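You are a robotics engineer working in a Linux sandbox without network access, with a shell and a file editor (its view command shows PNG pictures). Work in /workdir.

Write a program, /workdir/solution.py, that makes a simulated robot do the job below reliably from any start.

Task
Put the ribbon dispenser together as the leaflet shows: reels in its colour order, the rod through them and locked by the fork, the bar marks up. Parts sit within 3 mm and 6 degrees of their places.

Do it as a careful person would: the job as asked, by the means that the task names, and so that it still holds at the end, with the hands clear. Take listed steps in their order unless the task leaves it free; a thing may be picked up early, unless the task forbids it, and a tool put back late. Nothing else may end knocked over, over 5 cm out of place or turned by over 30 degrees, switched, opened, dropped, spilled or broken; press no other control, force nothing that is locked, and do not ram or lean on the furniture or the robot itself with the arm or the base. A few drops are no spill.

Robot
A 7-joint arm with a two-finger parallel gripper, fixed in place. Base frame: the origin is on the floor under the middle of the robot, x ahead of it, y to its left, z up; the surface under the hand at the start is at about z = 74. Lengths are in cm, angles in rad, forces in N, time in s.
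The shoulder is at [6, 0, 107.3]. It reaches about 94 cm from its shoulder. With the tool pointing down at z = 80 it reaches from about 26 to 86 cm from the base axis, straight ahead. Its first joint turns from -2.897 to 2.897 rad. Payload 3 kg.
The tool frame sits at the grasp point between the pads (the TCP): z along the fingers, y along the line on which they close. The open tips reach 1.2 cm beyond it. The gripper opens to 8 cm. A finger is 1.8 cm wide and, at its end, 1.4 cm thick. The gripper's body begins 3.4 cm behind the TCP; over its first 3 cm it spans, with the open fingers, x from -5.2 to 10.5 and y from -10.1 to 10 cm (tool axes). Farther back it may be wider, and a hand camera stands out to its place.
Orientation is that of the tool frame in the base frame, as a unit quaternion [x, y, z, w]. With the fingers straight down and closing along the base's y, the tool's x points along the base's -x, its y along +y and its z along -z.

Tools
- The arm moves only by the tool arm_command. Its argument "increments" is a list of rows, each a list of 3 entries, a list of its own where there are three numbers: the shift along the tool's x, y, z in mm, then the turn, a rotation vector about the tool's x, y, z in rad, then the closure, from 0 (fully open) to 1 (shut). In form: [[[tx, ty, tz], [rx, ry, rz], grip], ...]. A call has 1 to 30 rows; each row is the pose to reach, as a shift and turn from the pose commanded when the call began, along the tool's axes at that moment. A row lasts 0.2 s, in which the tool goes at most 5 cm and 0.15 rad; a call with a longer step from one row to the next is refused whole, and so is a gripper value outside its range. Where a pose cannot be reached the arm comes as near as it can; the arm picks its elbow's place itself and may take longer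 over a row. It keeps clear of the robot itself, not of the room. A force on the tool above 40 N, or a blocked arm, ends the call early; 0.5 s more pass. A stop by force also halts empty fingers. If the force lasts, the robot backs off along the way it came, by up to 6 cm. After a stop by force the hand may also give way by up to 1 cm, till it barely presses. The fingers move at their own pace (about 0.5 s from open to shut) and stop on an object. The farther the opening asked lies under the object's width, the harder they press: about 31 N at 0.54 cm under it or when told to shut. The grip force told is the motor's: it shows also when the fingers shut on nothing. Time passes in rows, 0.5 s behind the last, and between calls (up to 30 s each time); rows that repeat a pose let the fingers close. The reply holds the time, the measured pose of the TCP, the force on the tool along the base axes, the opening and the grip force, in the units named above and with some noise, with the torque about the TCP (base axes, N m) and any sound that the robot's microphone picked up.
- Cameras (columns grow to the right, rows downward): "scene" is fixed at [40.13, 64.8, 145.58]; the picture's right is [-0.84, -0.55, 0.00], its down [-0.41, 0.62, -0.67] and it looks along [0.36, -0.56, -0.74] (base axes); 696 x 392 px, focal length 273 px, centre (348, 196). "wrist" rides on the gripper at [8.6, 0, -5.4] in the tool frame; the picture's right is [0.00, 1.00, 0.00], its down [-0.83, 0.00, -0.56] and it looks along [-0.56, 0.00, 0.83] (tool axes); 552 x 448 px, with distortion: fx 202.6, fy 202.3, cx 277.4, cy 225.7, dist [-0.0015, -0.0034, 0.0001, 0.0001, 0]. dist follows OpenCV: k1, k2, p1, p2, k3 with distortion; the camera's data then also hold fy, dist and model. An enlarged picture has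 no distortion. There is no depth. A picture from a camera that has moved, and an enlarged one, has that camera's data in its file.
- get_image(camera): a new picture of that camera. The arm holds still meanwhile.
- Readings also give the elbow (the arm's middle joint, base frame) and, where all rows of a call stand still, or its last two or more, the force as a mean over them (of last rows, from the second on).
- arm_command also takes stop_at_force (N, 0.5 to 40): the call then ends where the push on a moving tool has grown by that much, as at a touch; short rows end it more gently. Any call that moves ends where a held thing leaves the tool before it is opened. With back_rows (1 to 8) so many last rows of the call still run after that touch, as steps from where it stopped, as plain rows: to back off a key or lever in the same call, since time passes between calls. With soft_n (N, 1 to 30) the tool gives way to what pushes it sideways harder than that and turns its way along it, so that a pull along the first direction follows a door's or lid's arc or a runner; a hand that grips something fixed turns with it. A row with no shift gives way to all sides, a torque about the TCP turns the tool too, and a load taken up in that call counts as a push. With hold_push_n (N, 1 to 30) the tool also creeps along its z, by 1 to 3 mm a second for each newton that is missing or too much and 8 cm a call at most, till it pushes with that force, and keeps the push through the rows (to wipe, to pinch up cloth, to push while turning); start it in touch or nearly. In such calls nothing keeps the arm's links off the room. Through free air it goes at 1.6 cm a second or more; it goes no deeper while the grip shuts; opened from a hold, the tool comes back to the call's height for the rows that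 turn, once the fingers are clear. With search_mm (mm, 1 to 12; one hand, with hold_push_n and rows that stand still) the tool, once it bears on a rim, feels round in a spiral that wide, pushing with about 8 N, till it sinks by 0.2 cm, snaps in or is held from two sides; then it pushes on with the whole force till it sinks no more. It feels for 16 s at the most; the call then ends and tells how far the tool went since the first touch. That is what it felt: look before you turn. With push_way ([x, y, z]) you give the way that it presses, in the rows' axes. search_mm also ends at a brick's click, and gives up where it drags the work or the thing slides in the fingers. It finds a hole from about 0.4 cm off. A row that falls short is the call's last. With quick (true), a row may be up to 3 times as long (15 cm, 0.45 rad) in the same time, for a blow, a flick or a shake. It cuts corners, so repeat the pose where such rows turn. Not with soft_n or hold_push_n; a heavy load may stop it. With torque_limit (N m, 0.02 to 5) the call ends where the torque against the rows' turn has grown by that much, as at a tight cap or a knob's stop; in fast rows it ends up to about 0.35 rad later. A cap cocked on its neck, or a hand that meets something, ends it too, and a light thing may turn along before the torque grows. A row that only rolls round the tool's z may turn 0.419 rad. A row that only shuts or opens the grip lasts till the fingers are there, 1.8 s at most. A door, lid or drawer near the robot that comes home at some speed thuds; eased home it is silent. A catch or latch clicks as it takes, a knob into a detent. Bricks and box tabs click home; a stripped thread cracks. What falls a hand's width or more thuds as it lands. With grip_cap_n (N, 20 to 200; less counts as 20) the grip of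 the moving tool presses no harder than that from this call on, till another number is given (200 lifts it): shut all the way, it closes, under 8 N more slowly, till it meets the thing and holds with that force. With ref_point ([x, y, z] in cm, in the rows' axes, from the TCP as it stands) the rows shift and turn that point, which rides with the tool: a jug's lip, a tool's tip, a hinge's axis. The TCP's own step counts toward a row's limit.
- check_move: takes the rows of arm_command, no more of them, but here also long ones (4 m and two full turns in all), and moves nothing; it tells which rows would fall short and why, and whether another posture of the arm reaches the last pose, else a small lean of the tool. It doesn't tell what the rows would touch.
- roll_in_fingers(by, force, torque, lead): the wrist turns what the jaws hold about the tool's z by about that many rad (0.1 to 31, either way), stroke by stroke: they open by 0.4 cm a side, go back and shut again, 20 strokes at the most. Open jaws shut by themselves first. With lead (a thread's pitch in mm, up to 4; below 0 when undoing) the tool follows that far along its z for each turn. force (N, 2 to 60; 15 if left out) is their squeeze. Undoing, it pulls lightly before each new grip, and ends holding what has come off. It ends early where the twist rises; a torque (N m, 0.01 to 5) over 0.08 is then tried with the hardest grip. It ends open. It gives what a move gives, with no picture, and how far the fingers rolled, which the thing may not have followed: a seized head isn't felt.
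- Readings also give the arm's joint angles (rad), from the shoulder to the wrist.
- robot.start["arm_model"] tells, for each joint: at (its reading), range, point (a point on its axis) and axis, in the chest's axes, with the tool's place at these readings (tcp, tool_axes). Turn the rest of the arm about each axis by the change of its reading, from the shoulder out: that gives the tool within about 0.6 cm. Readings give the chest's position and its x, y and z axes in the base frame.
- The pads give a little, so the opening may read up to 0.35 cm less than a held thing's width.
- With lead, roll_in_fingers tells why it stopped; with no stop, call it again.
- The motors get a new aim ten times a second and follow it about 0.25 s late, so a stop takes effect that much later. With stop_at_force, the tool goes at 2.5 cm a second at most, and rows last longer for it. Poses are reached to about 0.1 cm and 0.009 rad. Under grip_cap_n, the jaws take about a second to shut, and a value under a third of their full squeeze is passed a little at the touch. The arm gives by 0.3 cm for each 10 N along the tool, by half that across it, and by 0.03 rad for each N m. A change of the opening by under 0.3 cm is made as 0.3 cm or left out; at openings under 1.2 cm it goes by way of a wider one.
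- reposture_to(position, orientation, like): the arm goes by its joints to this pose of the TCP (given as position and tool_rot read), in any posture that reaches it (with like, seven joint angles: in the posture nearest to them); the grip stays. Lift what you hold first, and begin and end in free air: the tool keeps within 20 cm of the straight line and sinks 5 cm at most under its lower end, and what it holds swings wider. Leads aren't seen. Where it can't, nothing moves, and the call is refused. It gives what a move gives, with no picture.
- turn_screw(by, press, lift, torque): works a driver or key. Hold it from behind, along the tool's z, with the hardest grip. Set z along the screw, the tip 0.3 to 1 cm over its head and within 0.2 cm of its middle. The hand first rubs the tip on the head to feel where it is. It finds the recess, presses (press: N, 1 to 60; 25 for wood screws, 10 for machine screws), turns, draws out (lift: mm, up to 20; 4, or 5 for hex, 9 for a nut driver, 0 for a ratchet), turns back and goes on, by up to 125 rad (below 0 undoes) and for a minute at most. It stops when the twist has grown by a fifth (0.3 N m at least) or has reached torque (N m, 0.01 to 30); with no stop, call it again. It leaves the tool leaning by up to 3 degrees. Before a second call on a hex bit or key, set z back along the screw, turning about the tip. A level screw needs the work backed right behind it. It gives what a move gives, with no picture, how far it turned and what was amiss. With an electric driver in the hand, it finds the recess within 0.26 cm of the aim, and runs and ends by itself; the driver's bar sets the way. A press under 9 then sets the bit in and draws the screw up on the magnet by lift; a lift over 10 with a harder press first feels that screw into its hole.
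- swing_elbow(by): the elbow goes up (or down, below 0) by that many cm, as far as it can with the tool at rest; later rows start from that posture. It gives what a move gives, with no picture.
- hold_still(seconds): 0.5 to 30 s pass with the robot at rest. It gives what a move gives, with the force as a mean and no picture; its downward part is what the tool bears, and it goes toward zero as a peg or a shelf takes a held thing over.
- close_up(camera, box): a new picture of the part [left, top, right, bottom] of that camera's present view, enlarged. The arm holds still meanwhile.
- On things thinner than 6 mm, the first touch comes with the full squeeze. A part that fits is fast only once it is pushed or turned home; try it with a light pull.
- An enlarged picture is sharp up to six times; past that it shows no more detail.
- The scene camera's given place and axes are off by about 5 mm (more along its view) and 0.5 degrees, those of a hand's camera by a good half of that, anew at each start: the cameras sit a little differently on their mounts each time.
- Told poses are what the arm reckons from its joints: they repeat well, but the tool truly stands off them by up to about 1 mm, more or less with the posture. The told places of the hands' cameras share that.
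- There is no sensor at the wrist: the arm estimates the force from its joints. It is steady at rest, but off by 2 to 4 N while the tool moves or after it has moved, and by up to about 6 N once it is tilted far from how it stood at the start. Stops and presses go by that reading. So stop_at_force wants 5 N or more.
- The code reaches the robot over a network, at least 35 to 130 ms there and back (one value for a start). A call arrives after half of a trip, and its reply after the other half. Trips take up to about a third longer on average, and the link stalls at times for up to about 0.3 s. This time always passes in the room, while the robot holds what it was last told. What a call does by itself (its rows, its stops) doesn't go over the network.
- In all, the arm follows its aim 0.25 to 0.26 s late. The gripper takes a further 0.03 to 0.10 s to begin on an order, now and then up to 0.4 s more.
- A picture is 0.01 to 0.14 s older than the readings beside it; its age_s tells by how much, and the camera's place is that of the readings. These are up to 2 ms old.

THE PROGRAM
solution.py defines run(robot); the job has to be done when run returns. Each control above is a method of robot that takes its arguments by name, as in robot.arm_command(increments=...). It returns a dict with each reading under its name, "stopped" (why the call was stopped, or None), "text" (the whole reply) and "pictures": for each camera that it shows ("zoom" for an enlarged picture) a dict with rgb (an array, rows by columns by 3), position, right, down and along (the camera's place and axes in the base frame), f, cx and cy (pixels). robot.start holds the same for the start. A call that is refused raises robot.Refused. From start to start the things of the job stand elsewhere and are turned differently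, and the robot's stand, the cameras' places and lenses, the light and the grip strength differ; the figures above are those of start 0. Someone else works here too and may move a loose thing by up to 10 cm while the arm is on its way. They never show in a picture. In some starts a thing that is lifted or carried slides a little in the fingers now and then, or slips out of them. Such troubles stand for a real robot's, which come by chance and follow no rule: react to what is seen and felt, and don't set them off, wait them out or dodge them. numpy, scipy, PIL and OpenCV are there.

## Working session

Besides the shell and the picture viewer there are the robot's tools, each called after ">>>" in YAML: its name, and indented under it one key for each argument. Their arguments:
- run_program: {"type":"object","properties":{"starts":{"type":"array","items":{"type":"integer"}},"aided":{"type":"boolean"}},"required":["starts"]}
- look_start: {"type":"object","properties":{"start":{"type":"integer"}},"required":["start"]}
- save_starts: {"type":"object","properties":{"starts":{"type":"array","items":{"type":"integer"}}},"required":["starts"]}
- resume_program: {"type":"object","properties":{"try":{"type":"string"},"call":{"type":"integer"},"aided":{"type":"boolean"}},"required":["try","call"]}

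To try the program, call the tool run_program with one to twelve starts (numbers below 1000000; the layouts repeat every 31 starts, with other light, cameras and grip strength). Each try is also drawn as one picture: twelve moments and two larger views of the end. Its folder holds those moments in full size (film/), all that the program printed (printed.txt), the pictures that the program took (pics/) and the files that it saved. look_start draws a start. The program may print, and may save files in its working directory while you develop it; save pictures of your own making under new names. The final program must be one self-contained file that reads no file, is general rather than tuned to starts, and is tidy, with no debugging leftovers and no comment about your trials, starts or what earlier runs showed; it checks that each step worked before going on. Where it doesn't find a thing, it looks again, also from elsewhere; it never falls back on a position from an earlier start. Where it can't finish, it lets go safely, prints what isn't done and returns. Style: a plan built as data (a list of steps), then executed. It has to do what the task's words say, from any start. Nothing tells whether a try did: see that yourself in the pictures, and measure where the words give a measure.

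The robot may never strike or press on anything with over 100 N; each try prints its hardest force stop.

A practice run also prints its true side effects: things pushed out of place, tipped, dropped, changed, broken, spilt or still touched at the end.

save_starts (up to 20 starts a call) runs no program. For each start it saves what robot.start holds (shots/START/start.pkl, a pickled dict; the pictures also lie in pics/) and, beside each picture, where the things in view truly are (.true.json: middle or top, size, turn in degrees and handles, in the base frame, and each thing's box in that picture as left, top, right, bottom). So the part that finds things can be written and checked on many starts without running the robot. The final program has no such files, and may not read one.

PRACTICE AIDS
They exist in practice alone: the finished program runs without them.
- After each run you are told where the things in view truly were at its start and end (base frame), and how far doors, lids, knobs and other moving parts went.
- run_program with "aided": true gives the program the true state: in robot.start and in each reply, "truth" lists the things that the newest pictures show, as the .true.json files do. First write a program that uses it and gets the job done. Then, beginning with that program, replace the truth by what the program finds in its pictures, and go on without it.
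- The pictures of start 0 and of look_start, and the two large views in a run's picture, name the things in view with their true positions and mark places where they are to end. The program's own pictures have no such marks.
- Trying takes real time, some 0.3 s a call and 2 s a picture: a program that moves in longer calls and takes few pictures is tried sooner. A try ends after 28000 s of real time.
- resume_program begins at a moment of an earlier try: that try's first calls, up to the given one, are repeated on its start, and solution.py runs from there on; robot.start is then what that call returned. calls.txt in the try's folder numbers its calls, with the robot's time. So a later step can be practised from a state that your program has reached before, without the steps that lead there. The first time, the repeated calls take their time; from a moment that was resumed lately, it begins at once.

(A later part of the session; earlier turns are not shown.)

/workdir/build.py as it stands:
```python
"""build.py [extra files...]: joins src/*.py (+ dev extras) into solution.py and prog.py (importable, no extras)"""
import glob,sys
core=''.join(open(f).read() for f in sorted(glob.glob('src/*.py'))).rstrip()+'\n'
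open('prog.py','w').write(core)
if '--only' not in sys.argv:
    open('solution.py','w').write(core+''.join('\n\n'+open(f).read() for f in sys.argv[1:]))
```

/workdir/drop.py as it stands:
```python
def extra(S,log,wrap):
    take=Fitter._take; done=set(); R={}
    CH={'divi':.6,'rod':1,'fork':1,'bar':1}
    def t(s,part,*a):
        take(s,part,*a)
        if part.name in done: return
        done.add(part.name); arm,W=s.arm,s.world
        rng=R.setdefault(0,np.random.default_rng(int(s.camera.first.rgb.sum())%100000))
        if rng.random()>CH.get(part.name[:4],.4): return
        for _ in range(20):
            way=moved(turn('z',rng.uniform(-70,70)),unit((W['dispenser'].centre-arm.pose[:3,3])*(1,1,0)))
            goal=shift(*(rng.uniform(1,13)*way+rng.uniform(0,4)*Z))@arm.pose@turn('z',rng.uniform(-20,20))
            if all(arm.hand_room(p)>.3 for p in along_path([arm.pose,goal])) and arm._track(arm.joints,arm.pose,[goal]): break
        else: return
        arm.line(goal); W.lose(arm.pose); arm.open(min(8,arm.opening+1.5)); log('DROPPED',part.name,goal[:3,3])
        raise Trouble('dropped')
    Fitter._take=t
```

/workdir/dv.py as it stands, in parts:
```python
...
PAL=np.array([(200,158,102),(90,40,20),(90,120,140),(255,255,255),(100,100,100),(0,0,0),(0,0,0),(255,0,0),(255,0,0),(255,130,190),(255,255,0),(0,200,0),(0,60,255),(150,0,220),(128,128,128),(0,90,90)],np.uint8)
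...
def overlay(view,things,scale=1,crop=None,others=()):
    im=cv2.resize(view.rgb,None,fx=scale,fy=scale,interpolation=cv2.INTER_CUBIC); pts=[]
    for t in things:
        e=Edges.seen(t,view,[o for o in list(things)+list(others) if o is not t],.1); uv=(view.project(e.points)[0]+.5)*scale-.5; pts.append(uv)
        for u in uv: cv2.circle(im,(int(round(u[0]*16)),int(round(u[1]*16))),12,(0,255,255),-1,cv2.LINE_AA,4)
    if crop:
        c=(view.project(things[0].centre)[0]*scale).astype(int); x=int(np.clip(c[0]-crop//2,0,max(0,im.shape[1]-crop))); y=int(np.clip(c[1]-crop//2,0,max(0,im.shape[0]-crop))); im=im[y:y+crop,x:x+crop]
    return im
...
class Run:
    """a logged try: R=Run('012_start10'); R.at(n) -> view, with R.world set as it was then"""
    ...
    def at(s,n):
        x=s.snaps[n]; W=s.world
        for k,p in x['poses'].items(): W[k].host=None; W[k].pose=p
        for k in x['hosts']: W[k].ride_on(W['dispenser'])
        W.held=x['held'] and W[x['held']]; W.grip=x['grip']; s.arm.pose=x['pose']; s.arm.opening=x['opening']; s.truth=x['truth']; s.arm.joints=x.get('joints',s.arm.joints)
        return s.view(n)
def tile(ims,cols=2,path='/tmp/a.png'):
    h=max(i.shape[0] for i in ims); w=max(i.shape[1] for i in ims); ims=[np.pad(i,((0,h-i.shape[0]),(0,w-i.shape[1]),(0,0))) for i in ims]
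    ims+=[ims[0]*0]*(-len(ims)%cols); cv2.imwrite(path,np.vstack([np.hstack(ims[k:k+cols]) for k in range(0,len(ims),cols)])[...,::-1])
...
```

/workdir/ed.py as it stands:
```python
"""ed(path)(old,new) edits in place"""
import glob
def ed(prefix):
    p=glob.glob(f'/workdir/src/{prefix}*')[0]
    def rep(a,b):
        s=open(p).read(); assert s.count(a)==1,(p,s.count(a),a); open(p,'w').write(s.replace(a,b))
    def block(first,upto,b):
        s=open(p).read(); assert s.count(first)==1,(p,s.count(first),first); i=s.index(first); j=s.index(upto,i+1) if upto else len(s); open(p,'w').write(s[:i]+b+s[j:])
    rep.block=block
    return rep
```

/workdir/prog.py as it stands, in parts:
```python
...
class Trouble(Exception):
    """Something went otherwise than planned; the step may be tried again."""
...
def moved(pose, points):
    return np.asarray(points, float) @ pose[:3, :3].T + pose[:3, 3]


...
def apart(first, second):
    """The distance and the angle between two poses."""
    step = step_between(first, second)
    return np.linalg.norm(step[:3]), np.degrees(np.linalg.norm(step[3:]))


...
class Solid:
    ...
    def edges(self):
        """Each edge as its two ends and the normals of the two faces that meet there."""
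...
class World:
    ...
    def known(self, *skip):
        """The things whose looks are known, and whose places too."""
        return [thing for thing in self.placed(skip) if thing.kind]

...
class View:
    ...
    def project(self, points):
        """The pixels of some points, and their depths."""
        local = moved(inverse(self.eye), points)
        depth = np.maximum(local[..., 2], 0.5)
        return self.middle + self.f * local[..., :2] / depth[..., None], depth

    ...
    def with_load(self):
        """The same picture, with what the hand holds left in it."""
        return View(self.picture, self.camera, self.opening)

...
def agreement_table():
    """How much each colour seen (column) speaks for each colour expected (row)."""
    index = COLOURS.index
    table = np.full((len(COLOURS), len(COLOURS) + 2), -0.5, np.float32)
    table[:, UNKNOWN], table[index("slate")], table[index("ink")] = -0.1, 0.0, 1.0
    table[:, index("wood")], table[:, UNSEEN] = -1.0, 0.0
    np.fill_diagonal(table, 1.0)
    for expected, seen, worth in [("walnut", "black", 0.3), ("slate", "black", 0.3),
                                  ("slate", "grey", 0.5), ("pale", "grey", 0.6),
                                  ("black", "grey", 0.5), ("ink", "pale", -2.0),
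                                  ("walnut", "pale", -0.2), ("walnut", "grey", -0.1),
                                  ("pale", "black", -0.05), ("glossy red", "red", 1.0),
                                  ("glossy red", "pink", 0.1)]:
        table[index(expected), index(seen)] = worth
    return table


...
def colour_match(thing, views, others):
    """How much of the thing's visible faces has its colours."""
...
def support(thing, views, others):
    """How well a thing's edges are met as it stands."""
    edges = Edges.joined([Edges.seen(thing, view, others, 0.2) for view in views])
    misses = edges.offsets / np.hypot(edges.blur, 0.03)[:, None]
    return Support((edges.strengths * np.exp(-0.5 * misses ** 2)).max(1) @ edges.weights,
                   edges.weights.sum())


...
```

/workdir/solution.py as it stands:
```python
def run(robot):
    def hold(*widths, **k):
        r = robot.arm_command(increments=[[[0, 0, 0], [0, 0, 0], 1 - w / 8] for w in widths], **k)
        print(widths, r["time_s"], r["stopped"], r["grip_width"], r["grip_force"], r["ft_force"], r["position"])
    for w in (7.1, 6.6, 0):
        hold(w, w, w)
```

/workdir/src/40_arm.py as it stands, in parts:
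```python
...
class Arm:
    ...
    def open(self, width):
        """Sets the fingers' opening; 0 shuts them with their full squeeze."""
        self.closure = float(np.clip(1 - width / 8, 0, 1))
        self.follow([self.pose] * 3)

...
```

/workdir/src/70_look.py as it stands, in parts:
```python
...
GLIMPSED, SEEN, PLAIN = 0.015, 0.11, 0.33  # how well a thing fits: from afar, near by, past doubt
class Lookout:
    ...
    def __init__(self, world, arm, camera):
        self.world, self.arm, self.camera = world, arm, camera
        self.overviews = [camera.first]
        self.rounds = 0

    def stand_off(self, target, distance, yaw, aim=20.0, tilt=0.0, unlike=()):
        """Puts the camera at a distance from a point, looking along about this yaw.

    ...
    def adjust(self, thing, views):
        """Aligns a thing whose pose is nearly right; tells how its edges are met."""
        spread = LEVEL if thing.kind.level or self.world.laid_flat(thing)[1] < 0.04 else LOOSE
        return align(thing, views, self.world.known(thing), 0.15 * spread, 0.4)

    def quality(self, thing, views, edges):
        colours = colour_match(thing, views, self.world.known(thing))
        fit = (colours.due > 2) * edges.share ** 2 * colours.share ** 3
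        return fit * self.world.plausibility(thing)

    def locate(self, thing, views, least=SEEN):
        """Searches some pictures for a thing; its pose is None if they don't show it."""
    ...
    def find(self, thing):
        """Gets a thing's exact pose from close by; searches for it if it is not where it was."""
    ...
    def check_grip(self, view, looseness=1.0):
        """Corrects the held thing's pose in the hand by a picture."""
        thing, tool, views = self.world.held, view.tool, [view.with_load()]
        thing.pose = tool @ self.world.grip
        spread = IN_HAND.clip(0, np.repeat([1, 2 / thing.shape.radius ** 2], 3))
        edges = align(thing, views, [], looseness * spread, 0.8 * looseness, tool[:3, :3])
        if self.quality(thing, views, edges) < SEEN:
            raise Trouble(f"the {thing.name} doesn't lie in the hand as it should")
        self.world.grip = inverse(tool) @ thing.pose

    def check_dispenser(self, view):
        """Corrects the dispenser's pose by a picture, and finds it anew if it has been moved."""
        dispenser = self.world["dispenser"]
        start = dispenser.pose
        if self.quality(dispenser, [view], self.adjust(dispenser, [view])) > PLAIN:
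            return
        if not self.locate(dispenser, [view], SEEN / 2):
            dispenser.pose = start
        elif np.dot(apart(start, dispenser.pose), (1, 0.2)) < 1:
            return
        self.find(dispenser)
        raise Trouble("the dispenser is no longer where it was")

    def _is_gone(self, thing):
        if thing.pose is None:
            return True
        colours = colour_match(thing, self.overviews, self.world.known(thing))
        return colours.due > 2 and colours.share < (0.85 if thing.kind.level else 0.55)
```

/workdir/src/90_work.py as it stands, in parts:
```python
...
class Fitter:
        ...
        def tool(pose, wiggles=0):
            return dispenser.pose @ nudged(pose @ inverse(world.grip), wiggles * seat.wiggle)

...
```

```bash
cd /workdir && for r in 66 96; do echo == $r; grep -B7 -A9 'dispenser is no longer' runs/024_start$r/log.txt | cut -c1-150 | tr -s ' '; done; echo == 106; grep -B9 -A16 "lie in the hand" runs/024_start106/log.txt | cut -c1-150 | tr -s ' '
```

```text
== 66
 355 692 confirm [50.91 10.81 74.62] err[ 0.01 -0.09 0.02] q0.42(e0.69)
 359 700 took 2.32
 359 700 insert -60/-0 r0.45
 364 709 grip [-0.44 0. 0.19] [ 0.2 -4. -0. ] q0.46(e0.71) [ 0.12 -0.06 -0.43]
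 370 718 not located dispenser q0.04(e0.30)/2 in [368, 370]
 379 731 stock, missing []
 383 740 find dispenser [35.54 47.38 77.2 ] err[ 0.14 -0.02 -0. ] q0.27(e0.54)/1 [381, 383]
 383 740 !! check_dispenser the dispenser is no longer where it was
 383 740 INSTALL fork
 383 740 insert -64/0 r0.44
 387 747 grip [0.02 0.01 0. ] [ 0.1 0.6 -0.2] q0.43(e0.76) [ 0.07 -0.12 -0.39]
 387 747 disp [35.52 46.11 74. ] yaw -151.33 q0.52(e0.72)
 389 749 grip [-0.01 0.02 0.11] [-0. 1.9 -0.1] q0.70(e0.84) [ 0.14 -0.04 -0.47]
 391 752 stopped: stopped in row 8: the force on the tool changed by as much as was asked; the commanded pos [42.89, 50.11, 85.13] [1.7, -0.6, 
 391 752 feel round [42.89, 50.11, 85.13]
 392 760 stopped: stopped in row 3: it sank and bears again, or is held from two sides; the commanded pose i [42.98, 50.18, 81.82] [1.4, -0.8, 
 392 760 felt round [42.98, 50.18, 81.82] time_s: 759.9 position: [42.98, 50.18, 81.82] tool_rot: [0.856, 0.217, 0.454, -0.116] ft_force: [1.4, -0
== 96
 329 644 grip [-0.27 -0. 0.22] [-0. 0.2 0. ] q0.34(e0.81) [ 0.17 0.13 -0.07]
 334 658 INSTALL rod
 339 664 find rod [62.14 16.43 78.01] err[-0.16 -0.17 -0.09] q0.49(e0.85)/6 [337, 339]
 339 664 misses [5.07 0.01 0.07] [ 5.07 -0. -0.01]
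 339 664 _press
 342 670 not located dispenser q0.35(e0.50)/4 in [342]
 347 678 find dispenser [59.02 11. 77.2 ] err[0.02 0. 0. ] q0.35(e0.50)/4 [345, 347]
 347 678 !! check_dispenser the dispenser is no longer where it was
 347 678 INSTALL rod
 351 684 find rod [62.12 16.4 78.01] err[-0.18 -0.2 -0.09] q0.32(e0.58)/2 [349, 351]
 351 684 misses [5.04 0.01 0.07] [ 5.04 0.01 -0.01]
 351 684 _press
 354 690 disp [58.65 12.12 74. ] yaw 50.52 q0.01(e0.13)
 357 702 INSTALL rod
 362 709 find rod [58.41 11.96 78.03] err[-0.09 -0.14 0.03] q0.40(e0.54)/4 [360, 362]
 362 709 misses [-0.11 0.01 0.07] [-0.11 -0.01 0. ]
 362 709 INSTALL fork
== 106
 383 772 took 2.28
 383 772 set down 0/0 r0.28 [ 38.56 -37.53 75.5 ]
 385 780 stopped: stopped in row 13: the force on the tool changed by as much as was asked; the commanded po [38.57, -37.61, 75.53] [1.6, -0.6,
 387 783 INSTALL fork
 392 789 find fork [ 38.22 -38.15 74.65] err[-0.08 -0.05 0.05] q0.42(e0.66)/1 [390, 392]
 392 789 take w2.40 c0.6 10/-0 r0.21
 395 797 confirm [ 38.22 -38.18 74.65] err[-0.08 -0.08 0.05] q0.36(e0.66)
 399 806 took 2.32
 399 806 insert -80/0 r0.45
 404 813 !! check_grip the fork doesn't lie in the hand as it should
 404 813 INSTALL fork
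 404 813 insert -80/0 r0.45
 406 814 grip [-0.26 0. 0.19] [-0.2 -0.2 0.3] q0.13(e0.67) [ 0.09 -0.17 -0.35]
 406 814 disp [61.11 -4.85 74.02] yaw -62.10 q0.34(e0.59)
 408 816 grip [-0.39 -0. 0.28] [-0.3 -0.9 0.2] q0.33(e0.72) [ 0.16 -0.25 -0.43]
 410 819 stopped: stopped in row 8: the force on the tool changed by as much as was asked; the commanded pos [56.01, 4.4, 84.79] [1.0, -0.6, -0
 410 819 feel round [56.01, 4.4, 84.79]
 411 825 stopped: stopped in row 3: it sank and bears again, or is held from two sides; the commanded pose i [56.03, 4.22, 81.51] [0.5, 0.3, -0
 411 825 felt round [56.03, 4.22, 81.51] time_s: 825.4 position: [56.03, 4.22, 81.51] tool_rot: [0.649, -0.389, 0.561, 0.335] ft_force: [0.5, 0.3,
 413 829 INSTALL fork
 421 840 find fork [56.47 3.39 79.55] err[-0.03 -0.11 -0.05] q0.36(e0.62)/1 [419, 421]
 421 840 misses [-0.07 0.01 0.02] [-0. 0.01 -0.07]
 421 840 INSTALL bar
 425 848 find bar [ 50.83 -36.93 74.72] err[ 0.03 -0.03 0.02] q0.71(e0.63)/1 [423, 425]
 425 848 take w1.80 c0.0 -0/0 r0.90
 428 854 confirm [ 50.83 -36.94 74.72] err[ 0.03 -0.04 0.02] q0.65(e0.81)
```

```bash
cd /workdir && python3 build.py --only && cat > /tmp/q.py <<'E'
import sys; sys.path.insert(0,'/workdir')
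from dv import *
ims=[]
R=Run('024_start106'); W=R.world; v=R.at(404).with_load(); F=W['fork']; F.pose=v.tool@W.grip
ims+=[overlay(v,[F],3,448)]; c=(v.project(F.centre)[0]*3).astype(int); ims.append(cv2.resize(PAL[v.labels],None,fx=3,fy=3,interpolation=0)[c[1]-224:c[1]+224,c[0]-224:c[0]+224]); ims.append(v.rgb)
print(colour_match(F,[v],[]),support(F,[v],[]).share)
R=Run('024_start66'); W=R.world
for n in(364,368,370):
    v=R.at(n); ims.append(overlay(v,[W['dispenser']],1,None,W.known(W['dispenser'])))
    print(n,colour_match(W['dispenser'],[v],W.known(W['dispenser'])).share,support(W['dispenser'],[v],W.known(W['dispenser'])).share)
tile(ims,3)
E
python3 /tmp/q.py
```

```text
Support(met=np.float64(2.6430736587824555), due=np.float64(4.889430133357354)) 0.5646883110045092
364 1.0 0.5772884496250603
368 0.7405381977807788 0.2377201315516105
370 0.7340972057239483 0.2591351935393147
```

View /tmp/a.png

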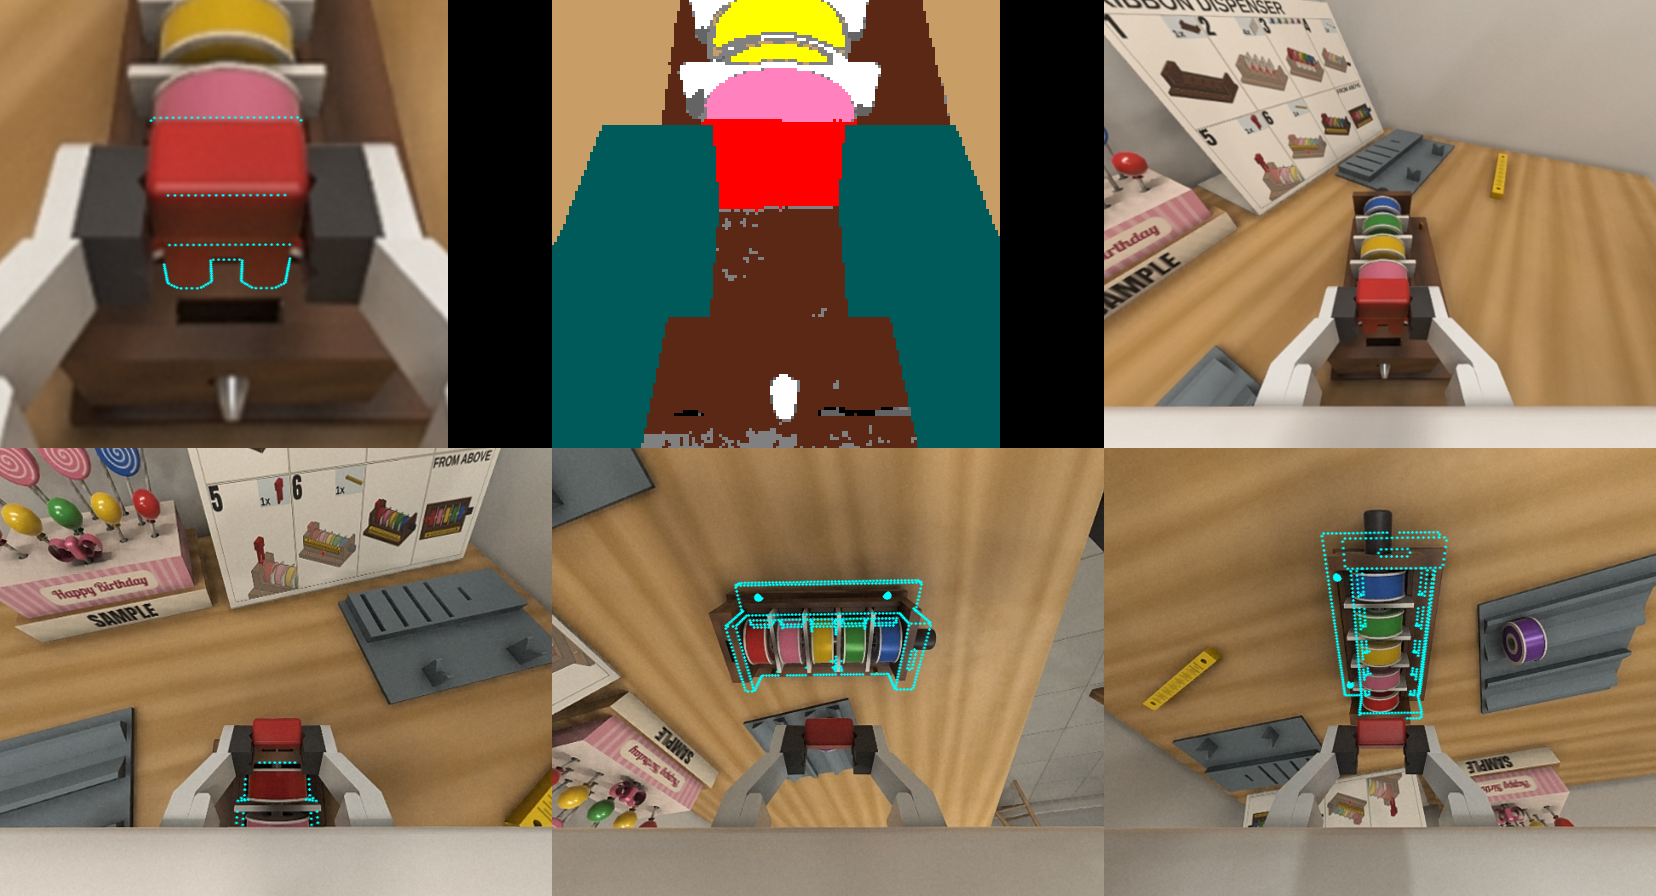

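```bash
cd /workdir && python3 - <<'E'
from ed import ed
r=ed('60')
r('''    for expected, seen, worth in [("walnut", "black", 0.3), ("slate", "black", 0.3),
                                  ("slate", "grey", 0.5), ("pale", "grey", 0.6),
                                  ("black", "grey", 0.5), ("ink", "pale", -2.0),
                                  ("walnut", "pale", -0.2), ("walnut", "grey", -0.1),
                                  ("pale", "black", -0.05), ("glossy red", "red", 1.0),
                                  ("glossy red", "pink", 0.1)]:
        table[index(expected), index(seen)] = worth
''','''    in_shade_or_glare = {"walnut": {"black": 0.3, "grey": -0.1, "pale": -0.2},
                         "slate": {"black": 0.3, "grey": 0.5},
                         "pale": {"black": -0.05, "grey": 0.6},
                         "black": {"grey": 0.5},
                         "ink": {"pale": -2.0},
                         "glossy red": {"red": 1.0, "pink": 0.1, "walnut": -0.2}}
    for expected, worths in in_shade_or_glare.items():
        table[index(expected), list(map(index, worths))] = list(worths.values())
''')
r=ed('70')
r('''        self.rounds = 0

''','''        self.rounds = 0
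        self.misled = False   # the dispenser seemed to have been moved, but had not

''')
r('''        if self.quality(thing, views, edges) < SEEN:
            raise Trouble(f"the {thing.name} doesn't lie''','''        if edges.share < 0.7 and self.quality(thing, views, edges) < SEEN:
            raise Trouble(f"the {thing.name} doesn't lie''')
r.block('    def check_dispenser','    def _is_gone','''    def check_dispenser(self, view):
        """Corrects the dispenser's pose by a picture; finds it anew if it seems to have moved."""
        dispenser = self.world["dispenser"]
        start, misled, self.misled = dispenser.pose, self.misled, False

        def is_unmoved():
            return np.dot(apart(start, dispenser.pose), (1, 0.2)) < 1

        if misled or self.quality(dispenser, [view], self.adjust(dispenser, [view])) > PLAIN:
            return
        if not self.locate(dispenser, [view], SEEN / 2):
            dispenser.pose = start
        elif is_unmoved():
            return
        self.find(dispenser)
        self.misled = is_unmoved()
        raise Trouble("the dispenser had to be found anew")

''')
E
sed -n '/def check_grip/,$p' src/70_look.py; python3 build.py --only; (python3 t6.py 021 fork 0/2 > /tmp/o0 & python3 t6.py 020 fork > /tmp/o1; wait; cat /tmp/o0 /tmp/o1)
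```

```text
    def check_grip(self, view, looseness=1.0):
        """Corrects the held thing's pose in the hand by a picture."""
        thing, tool, views = self.world.held, view.tool, [view.with_load()]
        thing.pose = tool @ self.world.grip
        spread = IN_HAND.clip(0, np.repeat([1, 2 / thing.shape.radius ** 2], 3))
        edges = align(thing, views, [], looseness * spread, 0.8 * looseness, tool[:3, :3])
        if edges.share < 0.7 and self.quality(thing, views, edges) < SEEN:
            raise Trouble(f"the {thing.name} doesn't lie in the hand as it should")
        self.world.grip = inverse(tool) @ thing.pose

    def check_dispenser(self, view):
        """Corrects the dispenser's pose by a picture; finds it anew if it seems to have moved."""
        dispenser = self.world["dispenser"]
        start, misled, self.misled = dispenser.pose, self.misled, False

        def is_unmoved():
            return np.dot(apart(start, dispenser.pose), (1, 0.2)) < 1

        if misled or self.quality(dispenser, [view], self.adjust(dispenser, [view])) > PLAIN:
            return
        if not self.locate(dispenser, [view], SEEN / 2):
            dispenser.pose = start
        elif is_unmoved():
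            return
        self.find(dispenser)
        self.misled = is_unmoved()
        raise Trouble("the dispenser had to be found anew")

    def _is_gone(self, thing):
        if thing.pose is None:
            return True
        colours = colour_match(thing, self.overviews, self.world.known(thing))
        return colours.due > 2 and colours.share < (0.85 if thing.kind.level else 0.55)


4 of 4
9 of 9
```

```bash
cd /workdir && python3 build.py hook.py drop.py && python3 -c "import ast;ast.parse(open('solution.py').read())"
```

```text
(no output)
```

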